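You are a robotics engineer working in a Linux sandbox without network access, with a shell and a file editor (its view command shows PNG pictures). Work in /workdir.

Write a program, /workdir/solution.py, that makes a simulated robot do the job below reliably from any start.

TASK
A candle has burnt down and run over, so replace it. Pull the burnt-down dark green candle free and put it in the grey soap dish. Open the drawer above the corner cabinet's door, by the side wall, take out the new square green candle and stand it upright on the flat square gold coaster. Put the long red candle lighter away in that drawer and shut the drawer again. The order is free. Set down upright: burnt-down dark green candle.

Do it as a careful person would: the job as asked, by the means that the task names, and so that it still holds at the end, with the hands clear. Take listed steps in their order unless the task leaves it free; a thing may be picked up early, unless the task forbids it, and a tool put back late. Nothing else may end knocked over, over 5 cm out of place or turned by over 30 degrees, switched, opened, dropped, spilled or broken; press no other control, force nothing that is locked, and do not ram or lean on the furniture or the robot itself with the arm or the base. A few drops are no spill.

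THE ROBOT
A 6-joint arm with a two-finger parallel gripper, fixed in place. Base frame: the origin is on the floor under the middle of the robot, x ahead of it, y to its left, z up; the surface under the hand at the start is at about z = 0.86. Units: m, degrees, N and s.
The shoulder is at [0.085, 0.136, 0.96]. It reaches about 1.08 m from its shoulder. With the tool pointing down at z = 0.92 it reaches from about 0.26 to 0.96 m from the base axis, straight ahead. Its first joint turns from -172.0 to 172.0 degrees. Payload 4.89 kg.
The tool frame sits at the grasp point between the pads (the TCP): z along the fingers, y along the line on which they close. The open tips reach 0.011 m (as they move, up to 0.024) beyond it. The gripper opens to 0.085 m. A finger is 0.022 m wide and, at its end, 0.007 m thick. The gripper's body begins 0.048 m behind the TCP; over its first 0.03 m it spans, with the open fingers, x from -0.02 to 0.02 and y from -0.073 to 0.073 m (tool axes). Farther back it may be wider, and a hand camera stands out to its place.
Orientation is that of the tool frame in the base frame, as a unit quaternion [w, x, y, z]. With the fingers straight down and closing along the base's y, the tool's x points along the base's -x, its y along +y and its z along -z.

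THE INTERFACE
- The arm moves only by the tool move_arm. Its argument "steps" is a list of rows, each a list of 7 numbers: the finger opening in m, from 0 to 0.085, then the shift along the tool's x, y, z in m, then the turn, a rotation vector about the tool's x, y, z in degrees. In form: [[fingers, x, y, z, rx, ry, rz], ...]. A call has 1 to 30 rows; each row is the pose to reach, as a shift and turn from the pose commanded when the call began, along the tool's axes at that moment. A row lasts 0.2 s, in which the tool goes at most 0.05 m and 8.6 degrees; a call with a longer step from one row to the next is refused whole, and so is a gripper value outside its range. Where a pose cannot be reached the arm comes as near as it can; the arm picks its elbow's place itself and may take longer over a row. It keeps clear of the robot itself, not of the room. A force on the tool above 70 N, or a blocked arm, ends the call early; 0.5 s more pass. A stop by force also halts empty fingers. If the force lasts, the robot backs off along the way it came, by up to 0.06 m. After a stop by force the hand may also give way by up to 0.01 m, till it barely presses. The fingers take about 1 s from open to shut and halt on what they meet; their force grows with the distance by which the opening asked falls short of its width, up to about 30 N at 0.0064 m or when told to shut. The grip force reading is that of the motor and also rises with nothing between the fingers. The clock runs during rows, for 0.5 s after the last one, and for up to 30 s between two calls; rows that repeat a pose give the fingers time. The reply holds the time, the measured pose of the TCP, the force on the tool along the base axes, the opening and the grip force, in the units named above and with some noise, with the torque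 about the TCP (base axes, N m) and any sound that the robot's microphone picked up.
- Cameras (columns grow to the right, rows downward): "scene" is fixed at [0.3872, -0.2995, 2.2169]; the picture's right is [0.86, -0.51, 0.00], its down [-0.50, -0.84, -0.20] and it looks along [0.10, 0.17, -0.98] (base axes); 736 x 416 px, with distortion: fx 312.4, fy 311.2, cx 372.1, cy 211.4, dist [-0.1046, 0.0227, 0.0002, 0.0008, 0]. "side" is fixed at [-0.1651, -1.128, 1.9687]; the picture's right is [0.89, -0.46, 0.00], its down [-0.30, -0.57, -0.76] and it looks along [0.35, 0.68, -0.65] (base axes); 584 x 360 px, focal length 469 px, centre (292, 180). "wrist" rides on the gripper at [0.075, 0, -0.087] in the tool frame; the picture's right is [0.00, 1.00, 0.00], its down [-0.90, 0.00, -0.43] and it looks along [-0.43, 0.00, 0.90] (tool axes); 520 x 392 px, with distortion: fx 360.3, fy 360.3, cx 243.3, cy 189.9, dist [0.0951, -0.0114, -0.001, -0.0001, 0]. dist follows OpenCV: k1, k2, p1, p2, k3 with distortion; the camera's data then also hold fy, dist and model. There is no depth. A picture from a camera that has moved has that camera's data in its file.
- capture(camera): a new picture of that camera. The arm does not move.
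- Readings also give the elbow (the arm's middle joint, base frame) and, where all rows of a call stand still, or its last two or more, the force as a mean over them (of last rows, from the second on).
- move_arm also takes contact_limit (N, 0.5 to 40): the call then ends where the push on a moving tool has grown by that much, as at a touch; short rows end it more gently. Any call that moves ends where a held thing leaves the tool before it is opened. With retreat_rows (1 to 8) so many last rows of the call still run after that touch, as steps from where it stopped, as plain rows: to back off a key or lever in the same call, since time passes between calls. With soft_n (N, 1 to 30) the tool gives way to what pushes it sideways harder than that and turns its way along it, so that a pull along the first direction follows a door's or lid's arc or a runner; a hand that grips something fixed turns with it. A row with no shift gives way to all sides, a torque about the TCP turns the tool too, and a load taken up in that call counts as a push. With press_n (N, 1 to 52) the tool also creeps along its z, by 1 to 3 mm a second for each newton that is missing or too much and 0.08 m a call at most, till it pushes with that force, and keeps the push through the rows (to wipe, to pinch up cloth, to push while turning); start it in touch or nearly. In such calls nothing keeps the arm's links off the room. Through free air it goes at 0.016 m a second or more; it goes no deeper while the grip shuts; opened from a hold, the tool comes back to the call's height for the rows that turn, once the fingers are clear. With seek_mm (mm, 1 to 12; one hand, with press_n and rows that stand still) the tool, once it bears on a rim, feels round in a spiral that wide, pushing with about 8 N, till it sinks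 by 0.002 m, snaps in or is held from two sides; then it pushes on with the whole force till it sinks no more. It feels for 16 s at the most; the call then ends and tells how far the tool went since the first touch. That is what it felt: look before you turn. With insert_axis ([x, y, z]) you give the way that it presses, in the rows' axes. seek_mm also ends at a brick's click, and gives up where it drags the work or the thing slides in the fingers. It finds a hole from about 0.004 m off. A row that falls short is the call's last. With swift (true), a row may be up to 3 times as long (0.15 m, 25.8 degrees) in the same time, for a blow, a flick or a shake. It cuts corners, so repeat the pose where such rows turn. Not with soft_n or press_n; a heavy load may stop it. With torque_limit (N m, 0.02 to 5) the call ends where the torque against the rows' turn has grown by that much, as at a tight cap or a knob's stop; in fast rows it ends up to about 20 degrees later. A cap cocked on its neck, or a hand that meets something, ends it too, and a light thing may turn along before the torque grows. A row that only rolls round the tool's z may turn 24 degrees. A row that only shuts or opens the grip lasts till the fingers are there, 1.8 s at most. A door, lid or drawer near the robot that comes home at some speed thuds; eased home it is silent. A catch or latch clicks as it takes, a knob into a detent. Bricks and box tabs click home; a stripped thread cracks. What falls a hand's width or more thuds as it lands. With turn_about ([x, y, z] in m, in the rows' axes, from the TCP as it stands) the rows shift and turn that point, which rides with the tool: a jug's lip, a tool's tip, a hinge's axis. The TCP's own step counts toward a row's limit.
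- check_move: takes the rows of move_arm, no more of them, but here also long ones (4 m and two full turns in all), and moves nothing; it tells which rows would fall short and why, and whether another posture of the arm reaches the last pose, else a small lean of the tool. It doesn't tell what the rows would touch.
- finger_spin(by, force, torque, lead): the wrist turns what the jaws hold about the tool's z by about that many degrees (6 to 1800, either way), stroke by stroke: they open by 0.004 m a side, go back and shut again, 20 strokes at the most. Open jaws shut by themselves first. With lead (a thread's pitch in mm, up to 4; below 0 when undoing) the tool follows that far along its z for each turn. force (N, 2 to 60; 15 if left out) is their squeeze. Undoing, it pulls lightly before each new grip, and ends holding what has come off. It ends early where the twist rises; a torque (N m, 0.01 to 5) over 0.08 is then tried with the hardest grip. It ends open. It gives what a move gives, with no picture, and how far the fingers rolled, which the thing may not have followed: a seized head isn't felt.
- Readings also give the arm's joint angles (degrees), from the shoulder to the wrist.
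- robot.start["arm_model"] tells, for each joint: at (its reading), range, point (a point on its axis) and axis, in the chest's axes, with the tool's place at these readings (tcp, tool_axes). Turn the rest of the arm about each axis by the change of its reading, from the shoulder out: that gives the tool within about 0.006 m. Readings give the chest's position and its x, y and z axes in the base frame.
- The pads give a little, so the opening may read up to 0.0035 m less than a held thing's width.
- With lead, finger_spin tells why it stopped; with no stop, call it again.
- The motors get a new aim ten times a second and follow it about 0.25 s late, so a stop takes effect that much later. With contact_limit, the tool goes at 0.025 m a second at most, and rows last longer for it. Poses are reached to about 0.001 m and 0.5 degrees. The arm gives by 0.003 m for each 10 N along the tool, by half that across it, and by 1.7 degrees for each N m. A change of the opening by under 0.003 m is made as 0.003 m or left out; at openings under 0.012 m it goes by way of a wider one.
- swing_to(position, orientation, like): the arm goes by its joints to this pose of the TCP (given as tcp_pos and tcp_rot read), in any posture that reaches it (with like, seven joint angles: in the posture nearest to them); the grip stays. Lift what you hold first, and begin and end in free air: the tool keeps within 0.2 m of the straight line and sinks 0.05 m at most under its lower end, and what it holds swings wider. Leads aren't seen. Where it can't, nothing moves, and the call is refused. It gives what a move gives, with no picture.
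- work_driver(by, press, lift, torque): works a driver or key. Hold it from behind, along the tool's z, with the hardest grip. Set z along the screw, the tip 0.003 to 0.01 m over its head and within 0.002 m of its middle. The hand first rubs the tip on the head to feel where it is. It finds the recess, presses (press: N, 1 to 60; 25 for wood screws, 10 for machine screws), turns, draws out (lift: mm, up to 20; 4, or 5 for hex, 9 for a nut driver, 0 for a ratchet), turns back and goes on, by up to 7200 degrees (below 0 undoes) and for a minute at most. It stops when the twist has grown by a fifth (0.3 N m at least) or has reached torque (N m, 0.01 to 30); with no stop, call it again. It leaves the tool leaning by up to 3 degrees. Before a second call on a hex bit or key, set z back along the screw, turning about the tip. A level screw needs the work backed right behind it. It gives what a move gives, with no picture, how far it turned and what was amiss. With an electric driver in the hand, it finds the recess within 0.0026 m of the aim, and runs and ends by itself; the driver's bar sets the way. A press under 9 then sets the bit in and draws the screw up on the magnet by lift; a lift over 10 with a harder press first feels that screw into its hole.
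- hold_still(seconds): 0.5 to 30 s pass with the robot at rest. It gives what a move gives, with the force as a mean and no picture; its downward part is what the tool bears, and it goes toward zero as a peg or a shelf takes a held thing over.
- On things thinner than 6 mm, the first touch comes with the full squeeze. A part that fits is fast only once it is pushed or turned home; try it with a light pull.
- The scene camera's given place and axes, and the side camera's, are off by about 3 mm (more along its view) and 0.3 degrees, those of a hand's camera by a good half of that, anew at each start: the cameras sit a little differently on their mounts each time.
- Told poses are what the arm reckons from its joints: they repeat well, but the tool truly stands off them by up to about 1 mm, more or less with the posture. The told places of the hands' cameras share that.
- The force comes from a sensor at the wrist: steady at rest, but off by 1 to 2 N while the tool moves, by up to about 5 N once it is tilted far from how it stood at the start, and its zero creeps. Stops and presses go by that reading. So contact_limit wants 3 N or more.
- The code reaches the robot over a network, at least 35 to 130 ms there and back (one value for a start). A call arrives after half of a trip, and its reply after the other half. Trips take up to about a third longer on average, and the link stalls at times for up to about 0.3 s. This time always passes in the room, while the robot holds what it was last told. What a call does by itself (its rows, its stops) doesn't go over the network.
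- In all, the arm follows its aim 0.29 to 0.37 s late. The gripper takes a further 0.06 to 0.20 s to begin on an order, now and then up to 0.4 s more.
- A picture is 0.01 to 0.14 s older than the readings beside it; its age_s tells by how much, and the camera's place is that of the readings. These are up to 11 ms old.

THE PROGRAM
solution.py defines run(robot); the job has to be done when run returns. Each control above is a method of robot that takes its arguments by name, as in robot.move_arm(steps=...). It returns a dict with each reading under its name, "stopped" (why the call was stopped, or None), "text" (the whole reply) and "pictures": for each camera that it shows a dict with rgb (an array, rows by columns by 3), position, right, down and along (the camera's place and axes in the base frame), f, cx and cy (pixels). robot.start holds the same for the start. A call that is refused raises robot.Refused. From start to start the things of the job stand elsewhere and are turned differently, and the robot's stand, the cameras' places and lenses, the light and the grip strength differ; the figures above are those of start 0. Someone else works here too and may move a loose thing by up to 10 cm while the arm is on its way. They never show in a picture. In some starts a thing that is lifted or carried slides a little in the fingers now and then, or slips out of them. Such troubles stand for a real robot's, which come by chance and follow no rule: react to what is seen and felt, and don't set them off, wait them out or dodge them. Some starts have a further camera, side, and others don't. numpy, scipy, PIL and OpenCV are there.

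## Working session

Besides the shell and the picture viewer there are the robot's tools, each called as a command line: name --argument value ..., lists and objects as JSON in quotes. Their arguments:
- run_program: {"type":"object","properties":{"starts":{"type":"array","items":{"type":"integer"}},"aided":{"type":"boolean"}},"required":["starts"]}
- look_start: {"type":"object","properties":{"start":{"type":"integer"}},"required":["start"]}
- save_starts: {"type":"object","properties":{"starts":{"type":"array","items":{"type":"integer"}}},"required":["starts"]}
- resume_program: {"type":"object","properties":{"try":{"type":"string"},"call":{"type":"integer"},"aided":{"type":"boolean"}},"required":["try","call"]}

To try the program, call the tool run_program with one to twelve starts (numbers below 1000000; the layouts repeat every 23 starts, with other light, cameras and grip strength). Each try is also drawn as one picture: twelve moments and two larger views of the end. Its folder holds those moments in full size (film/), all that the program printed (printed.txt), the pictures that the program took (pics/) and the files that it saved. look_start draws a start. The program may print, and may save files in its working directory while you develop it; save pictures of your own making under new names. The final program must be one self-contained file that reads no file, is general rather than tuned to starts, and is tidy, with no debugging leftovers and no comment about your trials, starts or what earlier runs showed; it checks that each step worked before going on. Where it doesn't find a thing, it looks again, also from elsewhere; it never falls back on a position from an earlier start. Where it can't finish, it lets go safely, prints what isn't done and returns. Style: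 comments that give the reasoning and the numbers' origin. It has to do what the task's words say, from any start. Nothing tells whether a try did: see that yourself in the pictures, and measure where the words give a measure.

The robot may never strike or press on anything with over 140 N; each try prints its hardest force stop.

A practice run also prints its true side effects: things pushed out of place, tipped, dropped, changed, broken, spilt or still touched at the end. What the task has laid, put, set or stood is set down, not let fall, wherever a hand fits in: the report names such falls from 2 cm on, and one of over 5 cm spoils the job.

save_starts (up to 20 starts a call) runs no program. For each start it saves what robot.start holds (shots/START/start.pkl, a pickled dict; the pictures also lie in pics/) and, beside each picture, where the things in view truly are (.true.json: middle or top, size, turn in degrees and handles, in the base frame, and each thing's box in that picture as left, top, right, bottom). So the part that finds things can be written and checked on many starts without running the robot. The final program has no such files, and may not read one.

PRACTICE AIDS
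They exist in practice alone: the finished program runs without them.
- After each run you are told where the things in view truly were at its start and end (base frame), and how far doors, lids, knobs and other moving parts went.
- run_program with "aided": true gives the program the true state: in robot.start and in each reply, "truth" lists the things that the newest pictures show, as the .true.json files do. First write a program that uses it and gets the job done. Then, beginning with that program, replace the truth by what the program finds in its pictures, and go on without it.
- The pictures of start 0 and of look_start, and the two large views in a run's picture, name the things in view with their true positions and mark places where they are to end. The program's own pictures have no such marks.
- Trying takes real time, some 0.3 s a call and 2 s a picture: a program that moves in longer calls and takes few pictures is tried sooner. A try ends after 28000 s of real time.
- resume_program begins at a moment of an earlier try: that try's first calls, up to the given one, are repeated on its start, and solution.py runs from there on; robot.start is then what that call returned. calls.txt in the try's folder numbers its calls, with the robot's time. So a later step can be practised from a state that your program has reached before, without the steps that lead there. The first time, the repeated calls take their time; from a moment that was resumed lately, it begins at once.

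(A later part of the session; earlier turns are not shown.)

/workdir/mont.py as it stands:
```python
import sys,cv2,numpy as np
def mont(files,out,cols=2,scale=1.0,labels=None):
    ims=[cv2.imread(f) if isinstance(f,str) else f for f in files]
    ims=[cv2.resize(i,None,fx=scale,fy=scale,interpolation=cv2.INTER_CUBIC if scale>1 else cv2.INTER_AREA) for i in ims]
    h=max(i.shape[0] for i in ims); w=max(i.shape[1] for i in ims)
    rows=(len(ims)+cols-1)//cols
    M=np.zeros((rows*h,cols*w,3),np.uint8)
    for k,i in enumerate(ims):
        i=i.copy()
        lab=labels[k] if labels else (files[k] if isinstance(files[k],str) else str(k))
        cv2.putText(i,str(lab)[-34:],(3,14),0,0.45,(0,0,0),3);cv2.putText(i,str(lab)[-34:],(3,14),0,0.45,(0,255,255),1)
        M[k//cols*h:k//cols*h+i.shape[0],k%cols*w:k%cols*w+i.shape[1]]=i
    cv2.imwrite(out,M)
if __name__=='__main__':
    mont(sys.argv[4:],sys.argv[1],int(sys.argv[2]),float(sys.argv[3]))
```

View /workdir/v/a.png

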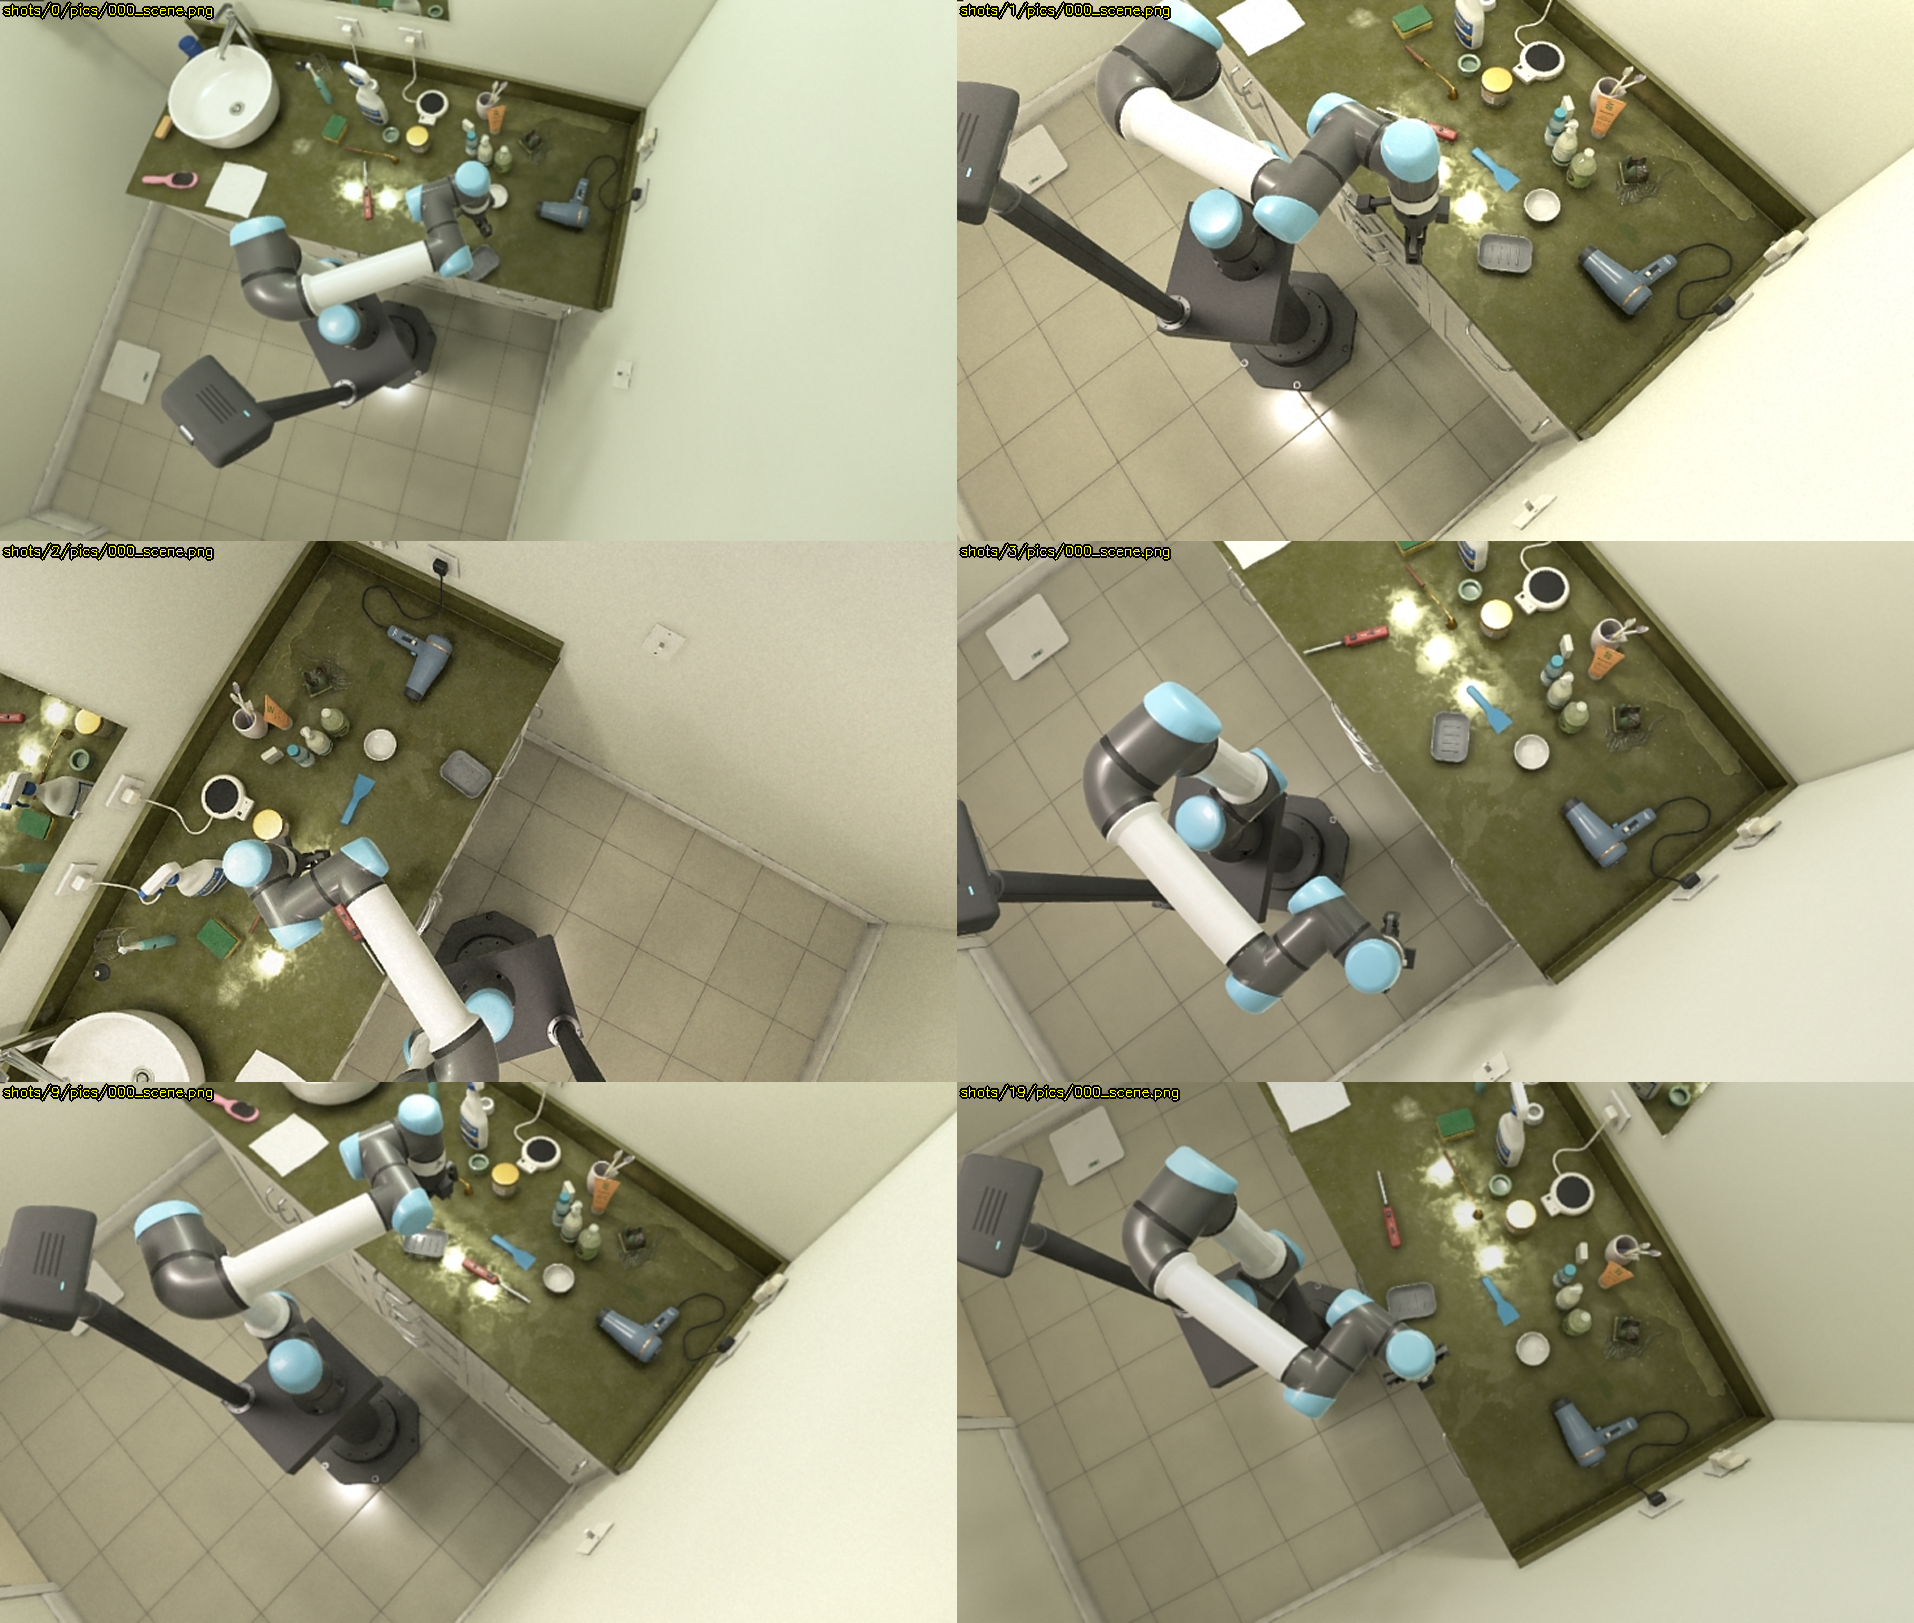

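View /workdir/v/b.png

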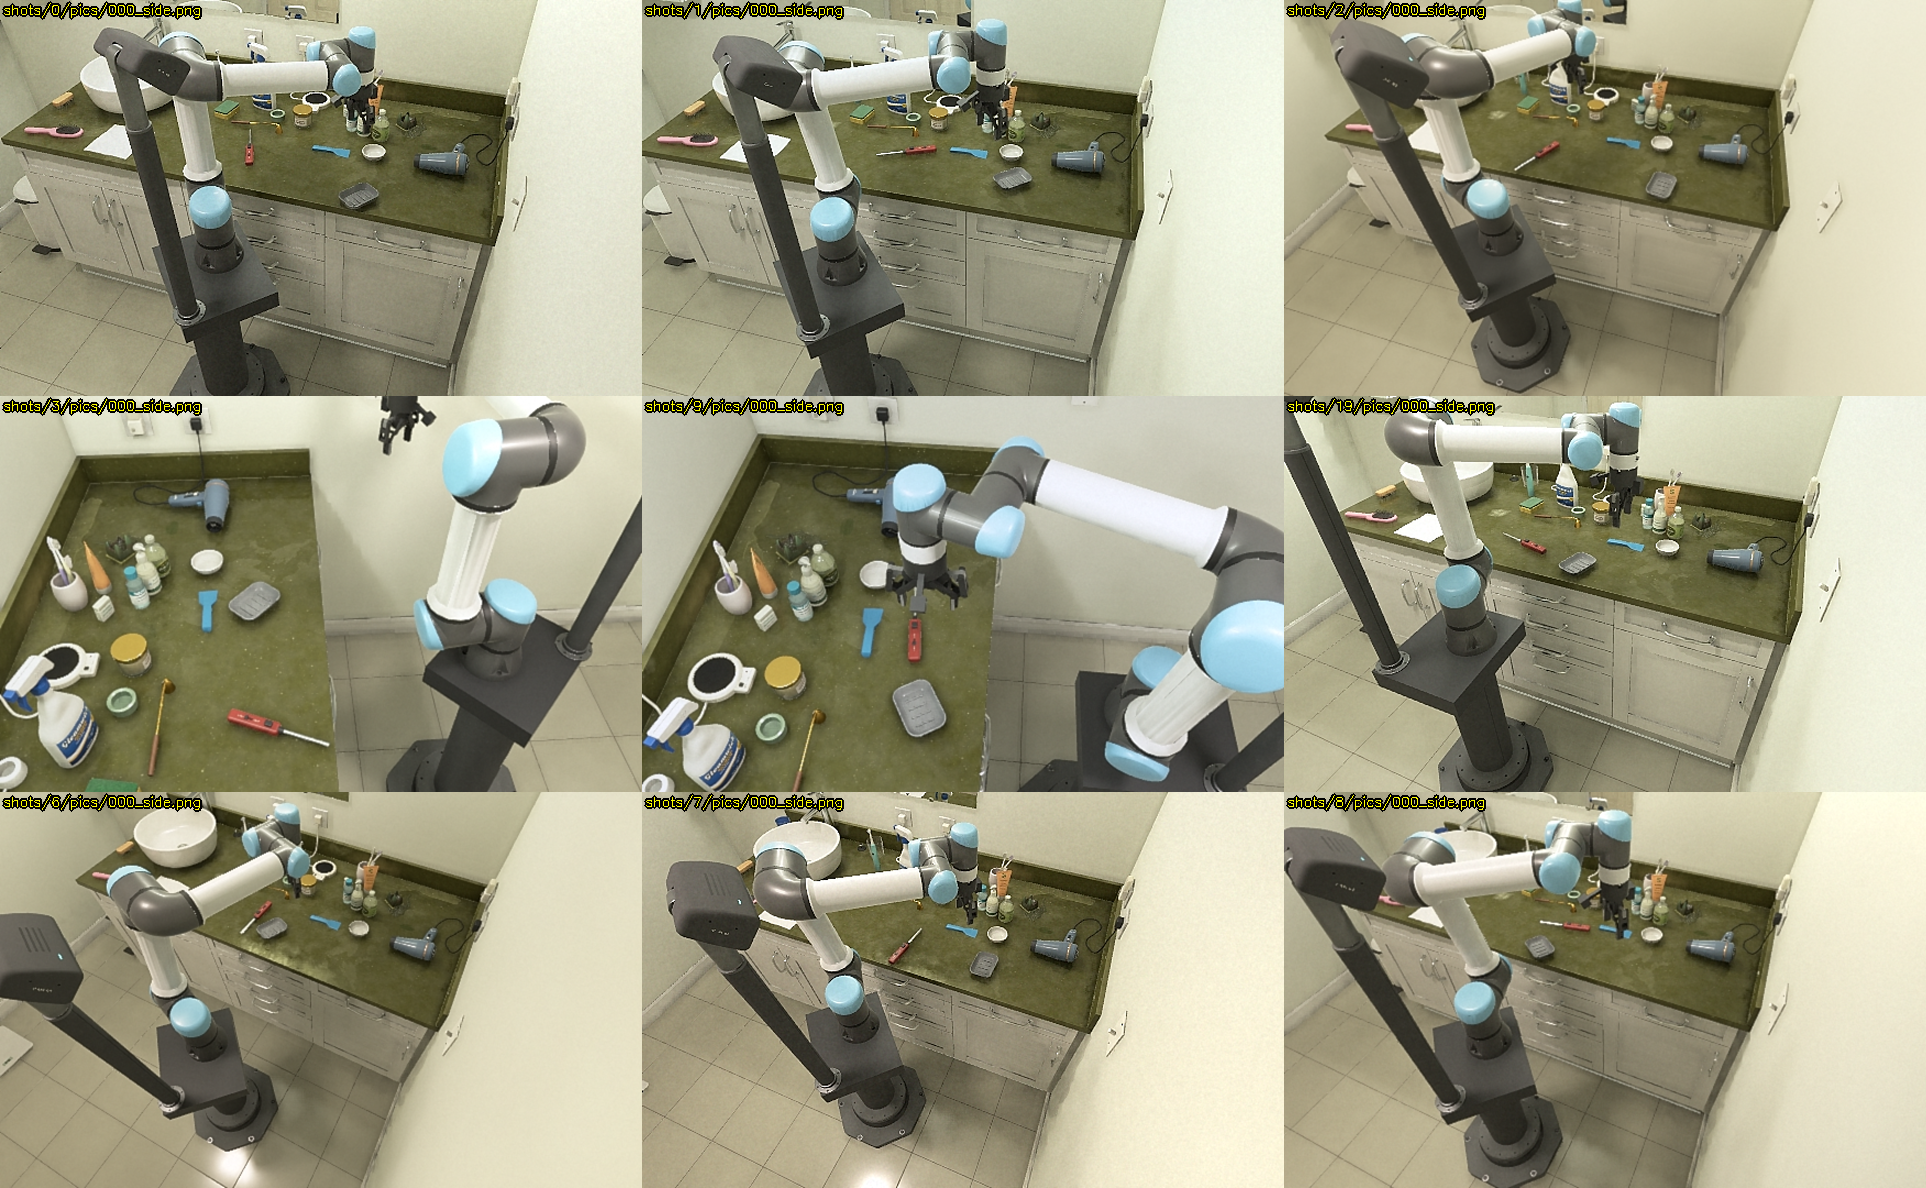

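View /workdir/v/c.png

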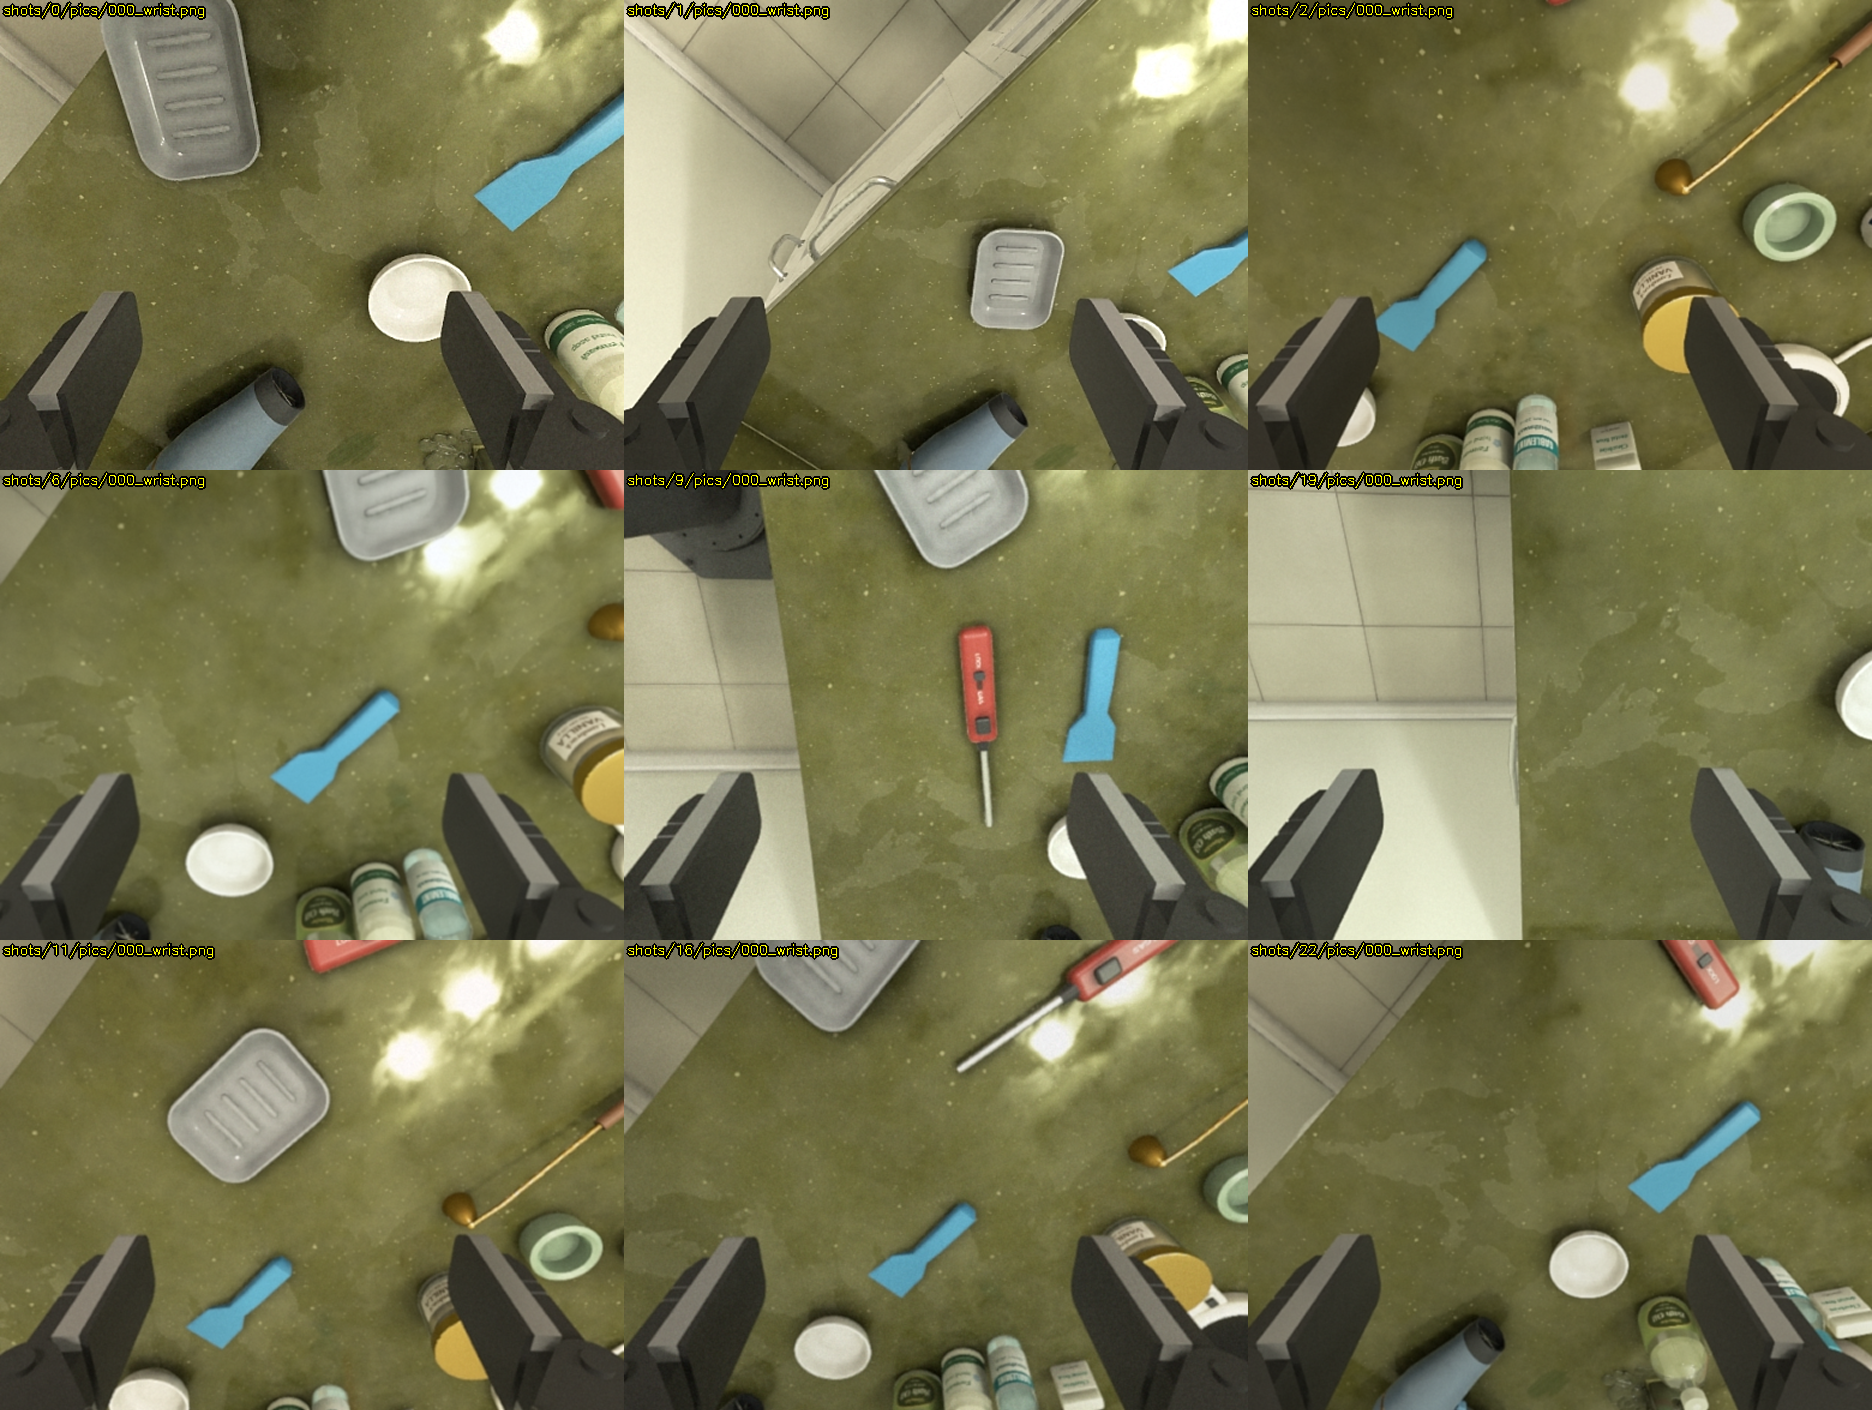

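```bash
cd /workdir; cat > kin.py <<'E'
import numpy as np
from scipy.spatial.transform import Rotation as Rot
def unit(v):
    v=np.asarray(v,float); return v/np.linalg.norm(v)
def rotm(axis,deg):
    x,y,z=axis; a=np.radians(deg); K=np.array([[0,-z,y],[z,0,-x],[-y,x,0]])
    return np.eye(3)+np.sin(a)*K+(1-np.cos(a))*K@K
class Arm:
    def __init__(s,start):
        m=start['arm_model']; C=np.array(start['chest axes']).T; c=np.array(start['chest position'])
        s.idx=[i for i,a in enumerate(m['axis']) if np.linalg.norm(a)>.5]
        s.q0=np.array(m['at'])[s.idx]; s.lim=np.array(m['range'])[s.idx]
        s.ax=np.array([unit(C@m['axis'][i]) for i in s.idx]); s.pt=np.array([c+C@m['point'][i] for i in s.idx])
        s.p0=c+C@m['tcp']; s.R0=Rot.from_matrix(C@np.array(m['tool_axes']).T).as_matrix()
    def fk(s,q):
        R=np.eye(3); t=np.zeros(3); A=[];P=[]
        for a,p,d in zip(s.ax,s.pt,q-s.q0):
            A.append(R@a);P.append(R@p+t)
            Q=rotm(a,d); t=t+R@(p-Q@p); R=R@Q
        return R@s.p0+t,R@s.R0,np.array(A),np.array(P)
    def ik(s,p,R,q,it=60):
        q=np.array(q,float)
        for _ in range(it):
            pp,RR,A,P=s.fk(q)
            e=np.r_[p-pp,0.3*Rot.from_matrix(R@RR.T).as_rotvec()]
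            if np.linalg.norm(e)<2e-5: return q,True
            J=np.vstack([np.cross(A,pp-P).T,0.3*A.T])
            dq=np.degrees(J.T@np.linalg.solve(J@J.T+1e-4*np.eye(6),e))
            q+=dq*min(1,20/max(1e-9,np.abs(dq).max()))
        return q,False
def tool(az,tilt,roll=0):
    """fingers lean by tilt from straight down toward azimuth az; roll 0: camera on the near (low) side"""
    R=np.array([[-1,0,0],[0,1,0],[0,0,-1.]])
    return rotm((0,0,1),az)@rotm((0,1,0),-tilt)@R@rotm((0,0,1),roll)
E
cat > t1.py <<'E'
import pickle,json
from kin import *
np.set_printoptions(precision=3,suppress=True,linewidth=160)
s=pickle.load(open('shots/0/start.pkl','rb'));A=Arm(s)
print(A.fk(A.q0)[:2], A.lim)
for c in [(0.938,0.271),(1.009,0.412),(1.009,0.2)]:
  print('candle',c)
  for az in (-20,-5,9,25,40,55):
    for tilt in (20,25,30,35,40,45,50,55,60):
        q,ok=A.ik(np.array([*c,0.905]),tool(az,tilt,0),[10,60,40,95,90,0])
        if ok and q[2]>8:
            print(az,tilt,q);break
E
python3 t1.py; python3 - <<'E'
import json,glob,numpy as np
# all things in a room frame (origin at handle)
allT={}
for i in range(40):
    T={}
    for f in glob.glob(f'/workdir/shots/{i}/pics/*.true.json'):
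        for t in json.load(open(f))['things']: T[t['name']]=t
    d=T.get('corner cabinet drawer')
    if not d: continue
    v=-np.array(d['axis'][:2]); v/=np.linalg.norm(v); u=np.array([v[1],-v[0]]); h=np.array(d['handles'][0][:2])
    if i<23: print(i,'robot in room',np.round([-h@u,-h@v],3), 'dish',np.round([(np.array(T['soap dish']['centre'][:2])-h)@a for a in (u,v)],3),'lighter',np.round([(np.array(T['candle lighter']['centre'][:2])-h)@a for a in (u,v)],3))
    for n,t in T.items():
        p=np.array(t['centre'][:2])-h
        allT.setdefault(n,[]).append([p@u,p@v,t['centre'][2]]+t.get('size',[0,0,0]))
for n,l in allT.items():
    l=np.array(l); print(n,len(l),l.mean(0).round(3),l.std(0)[:2].round(3))
E
```

```text
(array([0.568, 0.042, 1.106]), array([[-1.   , -0.   ,  0.001],
       [-0.   ,  1.   ,  0.001],
       [-0.001,  0.   , -1.   ]])) [[-170.  170.]
 [ -95.  112.]
 [   2.  164.]
 [ -66.  273.]
 [-170.  170.]
 [-175.  175.]]
candle (0.938, 0.271)
-20 20 [ 11.441  58.919  42.375 118.532 100.288  29.9  ]
-5 20 [ 10.085  57.075  46.479 122.906  95.119  14.235]
9 20 [  8.703  56.146  48.434 124.572  89.911  -0.258]
25 20 [  7.125  55.978  48.537 123.614  83.986 -16.838]
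40 20 [  5.783  56.704  46.548 119.998  78.923 -32.557]
55 20 [  4.689  58.398  42.347 113.828  74.75  -48.527]
candle (1.009, 0.412)
-5 40 [ 19.593  80.688   9.19  127.207 105.535  19.339]
9 35 [ 17.078  78.644  10.999 124.365  94.641   6.65 ]
25 35 [ 14.586  75.713  16.993 127.254  84.067  -8.543]
40 35 [ 12.377  77.814  12.089 121.716  74.594 -23.182]
55 40 [  9.763  79.307  10.621 120.507  62.862 -37.66 ]
candle (1.009, 0.2)
-20 20 [  6.088  71.821  16.917 106.828  98.662  24.729]
-5 20 [  4.759  68.428  24.166 112.317  93.336   9.202]
9 20 [  3.445  67.261  26.551 113.717  88.115  -5.201]
25 20 [  1.988  67.663  25.411 111.589  82.328 -21.736]
40 20 [  0.787  70.033  19.967 105.745  77.523 -37.456]
55 25 [ -1.186  69.923  21.075 105.546  69.454 -53.51 ]
0 robot in room [-0.555 -0.288] dish [-0.153  0.07 ] lighter [-0.614  0.233]
1 robot in room [-0.605 -0.338] dish [-0.128  0.169] lighter [-0.542  0.242]
2 robot in room [-0.655 -0.288] dish [-0.122  0.082] lighter [-0.624  0.12 ]
3 robot in room [-0.505 -0.438] dish [-0.31   0.185] lighter [-0.673  0.129]
4 robot in room [-0.555 -0.388] dish [-0.39   0.127] lighter [-0.509  0.216]
5 robot in room [-0.655 -0.288] dish [-0.241  0.11 ] lighter [-0.484  0.226]
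6 robot in room [-0.505 -0.438] dish [-0.501  0.153] lighter [-0.606  0.186]
7 robot in room [-0.555 -0.288] dish [-0.158  0.146] lighter [-0.497  0.132]
8 robot in room [-0.555 -0.388] dish [-0.55   0.075] lighter [-0.529  0.249]
9 robot in room [-0.505 -0.338] dish [-0.514  0.156] lighter [-0.285  0.2  ]
10 robot in room [-0.555 -0.388] dish [-0.298  0.073] lighter [-0.542  0.23 ]
11 robot in room [-0.554 -0.338] dish [-0.484  0.163] lighter [-0.697  0.166]
12 robot in room [-0.555 -0.388] dish [-0.24   0.114] lighter [-0.551  0.196]
13 robot in room [-0.555 -0.388] dish [-0.085  0.174] lighter [-0.556  0.12 ]
14 robot in room [-0.555 -0.288] dish [-0.221  0.093] lighter [-0.528  0.169]
15 robot in room [-0.505 -0.438] dish [-0.28   0.137] lighter [-0.578  0.143]
17 robot in room [-0.555 -0.288] dish [-0.127  0.071] lighter [-0.619  0.246]
18 robot in room [-0.655 -0.288] dish [-0.373  0.168] lighter [-0.659  0.141]
19 robot in room [-0.655 -0.288] dish [-0.421  0.1  ] lighter [-0.679  0.163]
20 robot in room [-0.505 -0.338] dish [-0.135  0.088] lighter [-0.651  0.209]
21 robot in room [-0.505 -0.338] dish [-0.108  0.168] lighter [-0.659  0.18 ]
22 robot in room [-0.555 -0.288] dish [-0.554  0.153] lighter [-0.429  0.091]
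burnt-down candle 39 [-0.083  0.567  0.894  0.063  0.06   0.064] [0. 0.]
soap dish 39 [-0.296  0.124  0.872  0.125  0.09   0.024] [0.154 0.04 ]
corner cabinet drawer 39 [-0.     0.312  0.737  0.     0.     0.   ] [0.    0.001]
candle coaster 36 [-0.085  0.568  0.861  0.064  0.064  0.002] [0.    0.001]
candle lighter 39 [-0.562  0.183  0.87   0.223  0.028  0.02 ] [0.092 0.045]
small dish 15 [-0.16   0.317  0.875  0.085  0.083  0.03 ] [0. 0.]
plastic scraper 18 [-0.32   0.306  0.867  0.14   0.05   0.014] [0. 0.]
bath oil cap 8 [-0.164  0.451  0.975  0.023  0.023  0.012] [0.    0.001]
soap pump 12 [-0.234  0.459  1.003  0.     0.     0.   ] [0. 0.]
bath oil bottle 5 [-0.165  0.451  0.919  0.061  0.061  0.118] [0.001 0.   ]
mouthwash cap 11 [-0.285  0.477  0.97   0.028  0.028  0.02 ] [0. 0.]
hand soap bottle 7 [-0.233  0.46   0.924  0.052  0.052  0.128] [0. 0.]
hair dryer 4 [0.084 0.378 0.883 0.185 0.209 0.074] [0. 0.]
mouthwash bottle 8 [-0.285  0.477  0.918  0.042  0.042  0.116] [0. 0.]
candle lid 7 [-0.48   0.457  0.923  0.078  0.077  0.012] [0.001 0.   ]
lighter button 8 [-0.568  0.178  0.884  0.     0.     0.   ] [0.114 0.044]
candle snuffer 6 [-0.645  0.375  0.877  0.221  0.03   0.036] [0. 0.]
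jar candle 7 [-0.48   0.457  0.893  0.072  0.072  0.066] [0.001 0.   ]
tealight holder 4 [-0.59   0.462  0.873  0.06   0.058  0.026] [0.001 0.   ]
spray bottle 2 [-0.68   0.537  0.995  0.111  0.058  0.27 ] [0. 0.]
top vanity drawer 3 [-0.535  0.313  0.742  0.     0.     0.   ] [0. 0.]
vanity light switch 12 [ 0.28  -0.188  1.175  0.     0.     0.   ] [0. 0.]
lighter safety slide 8 [-0.535  0.178  0.882  0.     0.     0.   ] [0.106 0.063]
spray bottle trigger 1 [-0.715  0.547  1.085  0.     0.     0.   ] [0. 0.]
```

```bash
cd /workdir; cat > base.py <<'E'
import numpy as np, cv2, pickle
from scipy.spatial.transform import Rotation as Rot
np.set_printoptions(precision=4,suppress=True,linewidth=160)
E
sed -n '3,$p' kin.py >> base.py; cat >> base.py <<'E'
class Bot:
    def __init__(s,robot):
        s.r=robot; s.arm=Arm(robot.start) if 'arm_model' in robot.start else None; s.take(robot.start); s.g=0.085 if s.last['gripper_width']>0.08 else 0.0
    def take(s,r):
        s.last=r; s.p=np.array(r['tcp_pos']); w,x,y,z=r['tcp_rot']; s.R=Rot.from_quat([x,y,z,w]).as_matrix()
        s.q=np.array(r['joint angles'])[[0,1,3,4,5,6]]
        return r
    def show(s,tag=''):
        r=s.last
        print(tag,'t',r['time'],'p',s.p,'q',s.q,'F',r['wrist_force'],'M',r['moment'],'w',r['gripper_width'],'gf',r['gripper_force'],'stop',r['stopped'],[l for l in r['text'].split('\n') if l.split(':')[0] not in ('time','tcp_pos','tcp_rot','wrist_force','moment','gripper_width','gripper_force','joint angles','elbow','chest position','chest axes')])
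    def go(s,p=None,R=None,g=None,step=0.04,ang=7,tag='',**kw):
        p=s.p if p is None else np.asarray(p,float); R=s.R if R is None else R
        if g is not None: s.g=g
        while True:
            d=s.R.T@(p-s.p); rv=Rot.from_matrix(s.R.T@R).as_rotvec(degrees=True)
            n=int(max(1,np.ceil(np.linalg.norm(d)/step),np.ceil(np.linalg.norm(rv)/ang)))
            rows=[[s.g,*(d*k/n),*(rv*k/n)] for k in range(1,min(n,30)+1)]
            s.take(s.r.move_arm(steps=[[float(x) for x in r] for r in rows],**kw))
            if n<=30 or s.last['stopped']: break
        s.show(tag); return s.last
    def grip(s,g,n=6):
        s.g=g; s.take(s.r.move_arm(steps=[[g,0,0,0,0,0,0]]*n)); s.show('grip')
    def cap(s,c='wrist'):
        r=s.r.capture(camera=c); return r['pictures'][c]
def truth(r,name):
    for t in r['truth']:
        if t['name']==name: return t
E
cat base.py > solution.py; cat >> solution.py <<'E'
def run(robot):
    b=Bot(robot)
    print(type(robot.start['truth']))
    c=np.array([0.938,0.271,0.894]); h=np.array([0.596,-0.189,0.756])
    b.go([0.6,0.1,1.2],tool(0,0)); print(b.last.keys(), b.last['pictures'].keys()); print(b.last['text'])
    b.go([0.83,0.25,1.13],tool(9,0)); b.cap()
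    b.go([0.88,0.26,1.06],tool(9,5)); b.cap()
    b.go([0.88,0.15,1.06],tool(55,15)); b.cap()
    b.go([0.91,0.23,1.0],tool(55,15)); b.cap()
    b.go([0.85,0.2,1.15],tool(9,0))
    b.go([0.82,0.38,1.15],tool(-40,10)); b.cap()
    b.go([0.5,-0.1,1.15],tool(0,0))
    b.go([0.50,-0.28,1.0],tool(45,0)); b.cap()
    b.go([0.50,-0.28,0.85],tool(45,25)); b.cap(); b.cap('scene')
E
```

```text
(no output)
```

run_program --starts '[0]' --aided true

```text
start 0: the program ran to its end; ended at 22 s after 18 calls; force stops 0; side effects: none; picture: runs/003_start0/film.png
truly, at the start (base frame, m): burnt-down candle middle [0.938, 0.271, 0.894], turned -81.0 degrees; soap dish middle [0.537, -0.031, 0.872], turned 8.0 degrees; corner cabinet drawer middle [0.817, 0.032, 0.737], slid to 0.0 (shut 0.0, open 0.615); candle coaster middle [0.938, 0.273, 0.861], turned -81.0 degrees; candle lighter middle [0.327, 0.41, 0.87], turned 67.0 degrees; small dish middle [0.707, 0.149, 0.875], turned -45.0 degrees; plastic scraper middle [0.586, 0.254, 0.867], turned -41.0 degrees; bath oil cap middle [0.799, 0.247, 0.975], turned -80.0 degrees; soap pump middle [0.755, 0.301, 1.003], slid to -0.0 (shut 0.0, open 0.009); bath oil bottle middle [0.799, 0.247, 0.919], turned -80.0 degrees; mouthwash cap middle [0.732, 0.35, 0.97], turned -85.0 degrees; hand soap bottle middle [0.757, 0.301, 0.924], turned -72.0 degrees; hair dryer middle [0.923, 0.019, 0.883], turned -45.0 degrees; mouthwash bottle middle [0.732, 0.35, 0.918], turned -85.0 degrees
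truly, at the end (base frame, m): burnt-down candle middle [0.938, 0.271, 0.894], turned -81.0 degrees; soap dish middle [0.537, -0.031, 0.872], turned 8.0 degrees; corner cabinet drawer middle [0.817, 0.032, 0.737], slid to 0.0 (shut 0.0, open 0.615); candle lighter middle [0.327, 0.41, 0.87], turned 67.0 degrees; vanity light switch middle [0.661, -0.519, 1.175], turned to 25.0 degrees (shut -25.0, open 25.0)
truly, parts that move: corner cabinet drawer slides from 0 (shut) to 615 (open) mm: 0 at the start, 0 to 0 on the way, 0 at the end; soap pump slides from 0 (shut) to 9 (open) mm: -0 at the start, -0 to -0 on the way, -0 at the end; floss lid turns from 0 (shut) to 120 (open) degrees: -0 at the start, -0 to -0 on the way, -0 at the end; vanity light switch turns from -25 (shut) to 25 (open) degrees: 25 at the start, 25 to 25 on the way, 25 at the end
.5998, 0.1002, 1.1996]
tcp_rot: [0.001, 0.0, 1.0, -0.001]
wrist_force: [-0.1, -0.1, -0.2]
moment: [0.04, -0.02, 0.0]
gripper_width: 0.0852
gripper_force: 0.1
joint angles: [-3.6, 6.0, 0.0, 75.4, 81.5, 90.1, -3.6]
elbow: [0.105, 0.004, 1.3831]
joints allow a turn about the tool's z of: [170.0, -170.0]
chest position: [-0.0002, 0.0002, 0.9601]
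chest axes: [[1.0, 0.0, 0.0], [0.0, 1.0, 0.0], [0.0, 0.0, 1.0]]
 t 4.0 p [0.8301 0.2496 1.1301] q [ 8.4 52.7 14.  66.7 89.8 -0.3] F [0.2, -0.2, -0.3] M [0.05, 0.02, 0.0] w 0.0852 gf 0.1 stop None ["joints allow a turn about the tool's z of: [170.0, -170.0]"]
 t 5.4 p [0.8793 0.2604 1.0601] q [ 8.6 54.8 22.2 81.8 89.9 -0.5] F [-0.3, 0.0, -0.2] M [0.01, -0.03, 0.03] w 0.0852 gf 0.1 stop None ["joints allow a turn about the tool's z of: [170.0, -170.0]"]
 t 7.7 p [0.8807 0.1493 1.0599] q [ -2.6  42.7  46.2  97.2  77.6 -57.1] F [0.0, -0.4, -0.3] M [0.05, 0.0, 0.02] w 0.0852 gf 0.0 stop None ["joints allow a turn about the tool's z of: [230.0, -110.0]"]
 t 9.1 p [0.9102 0.2309 1.0003] q [  3.2  51.7  39.1  99.9  78.4 -50.7] F [0.3, -0.4, -0.2] M [0.07, 0.04, 0.02] w 0.0852 gf 0.1 stop None ["joints allow a turn about the tool's z of: [220.0, -120.0]"]
 t 11.4 p [0.8527 0.2004 1.14  ] q [ 4.6 57.8  2.7 61.8 89.3 -7.3] F [-0.3, -0.4, 0.0] M [0.08, 0.0, 0.01] w 0.0852 gf 0.1 stop None ['out of reach, approached as far as the arm can: row 7 (row 7: joint 3 at its end (1 is at the shoulder); short by 0.01 m and 3.0 degrees)', "joints allow a turn about the tool's z of: [180.0, -160.0]"]
 t 13.7 p [0.8312 0.3141 1.1455] q [14.2 58.   2.8 66.2 94.4 35. ] F [-0.1, -0.1, 0.0] M [0.01, 0.0, 0.0] w 0.0852 gf 0.0 stop None ['out of reach, approached as far as the arm can: row 6 (row 6: joint 3 at its end (1 is at the shoulder); short by 0.022 m and 6.0 degrees)', "joints allow a turn about the tool's z of: [140.0, -210.0]"]
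 t 17.5 p [ 0.4988 -0.0997  1.1511] q [-30.3  -8.7  96.8  88.4  89.7 -30.2] F [0.0, -0.3, 0.0] M [0.06, 0.02, -0.01] w 0.0852 gf 0.0 stop None ["joints allow a turn about the tool's z of: [200.0, -140.0]"]
 t 19.7 p [ 0.4983 -0.2809  1.0002] q [-47.4   5.2 105.9 110.8  90.4 -92.1] F [-0.3, 0.3, 0.0] M [-0.04, -0.03, -0.01] w 0.0852 gf 0.1 stop None ["joints allow a turn about the tool's z of: [260.0, -80.0]"]
 t 21.3 p [ 0.4996 -0.2795  0.8508] q [ -58.9   16.8  119.9  130.3   66.  -105.7] F [0.5, 0.0, 0.6] M [-0.02, 0.13, 0.09] w 0.0852 gf 0.1 stop None ["joints allow a turn about the tool's z of: [280.0, -70.0]"]
```

```bash
cd /workdir; ls runs/003_start0 runs/003_start0/pics; cat runs/003_start0/calls.txt | head -5; head -c 900 runs/003_start0/printed.txt; python3 mont.py v/a.png 3 1.0 $(ls runs/003_start0/pics/*wrist.png | tail -n +2)
```

```text
runs/003_start0:
calls.txt
film
film.png
pics
printed.txt
solution.py

runs/003_start0/pics:
000_scene.json
000_scene.png
000_side.json
000_side.png
000_wrist.json
000_wrist.png
003_wrist.json
003_wrist.png
006_wrist.json
006_wrist.png
008_wrist.json
008_wrist.png
010_wrist.json
010_wrist.png
014_wrist.json
014_wrist.png
018_wrist.json
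018_wrist.png
020_wrist.json
020_wrist.png
021_scene.json
021_scene.png
1 1.4 s move_arm
2 4.0 s move_arm
3 4.0 s capture
4 5.4 s move_arm
5 5.5 s capture
<class 'list'>
 t 1.4 p [0.5998 0.1002 1.1996] q [-3.6  6.  75.4 81.5 90.1 -3.6] F [-0.1, -0.1, -0.2] M [0.04, -0.02, 0.0] w 0.0852 gf 0.1 stop None ["joints allow a turn about the tool's z of: [170.0, -170.0]"]
dict_keys(['stopped', 'text', 'time', 'tcp_pos', 'tcp_rot', 'wrist_force', 'moment', 'gripper_width', 'gripper_force', 'joint angles', 'elbow', "joints allow a turn about the tool's z of", 'chest position', 'chest axes', 'truth', 'pictures']) dict_keys([])
time: 1.4
tcp_pos: [0.5998, 0.1002, 1.1996]
tcp_rot: [0.001, 0.0, 1.0, -0.001]
wrist_force: [-0.1, -0.1, -0.2]
moment: [0.04, -0.02, 0.0]
gripper_width: 0.0852
gripper_force: 0.1
joint angles: [-3.6, 6.0, 0.0, 75.4, 81.5, 90.1, -3.6]
elbow: [0.105, 0.004, 1.3831]
joints allow a turn about the tool's z of: [170.0, -170.0]
chest position: [-0.0002, 0.0002, 0.9601]
chest axes: [[1.0, 0.0, 0.0], [0.0, 1.0, 0.0], [0.0, 0.0, 1.0]]
 t
```

View /workdir/v/a.png

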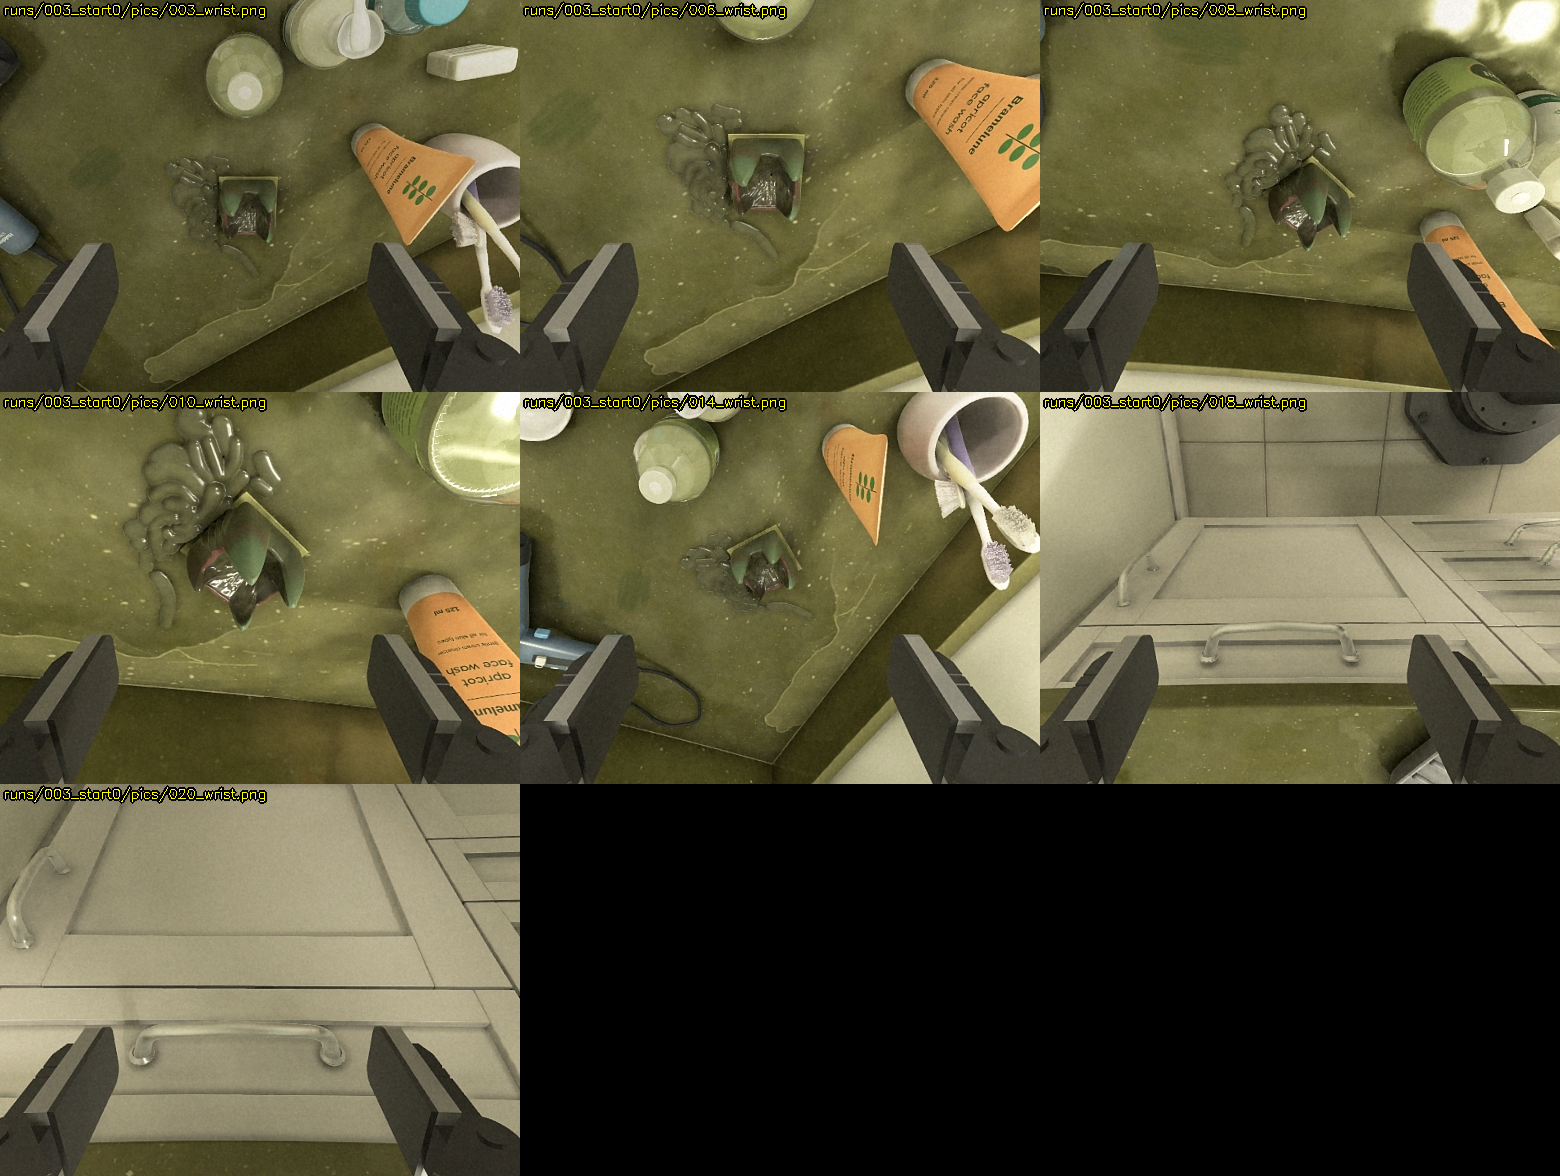

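```bash
cd /workdir; python3 - <<'E'
import cv2
from mont import mont
a=cv2.imread('runs/003_start0/pics/006_wrist.png')[90:270,130:330]
b=cv2.imread('runs/003_start0/pics/010_wrist.png')[70:250,130:330]
mont([a,b],'v/a.png',2,3.5)
E
```

```text
(no output)
```

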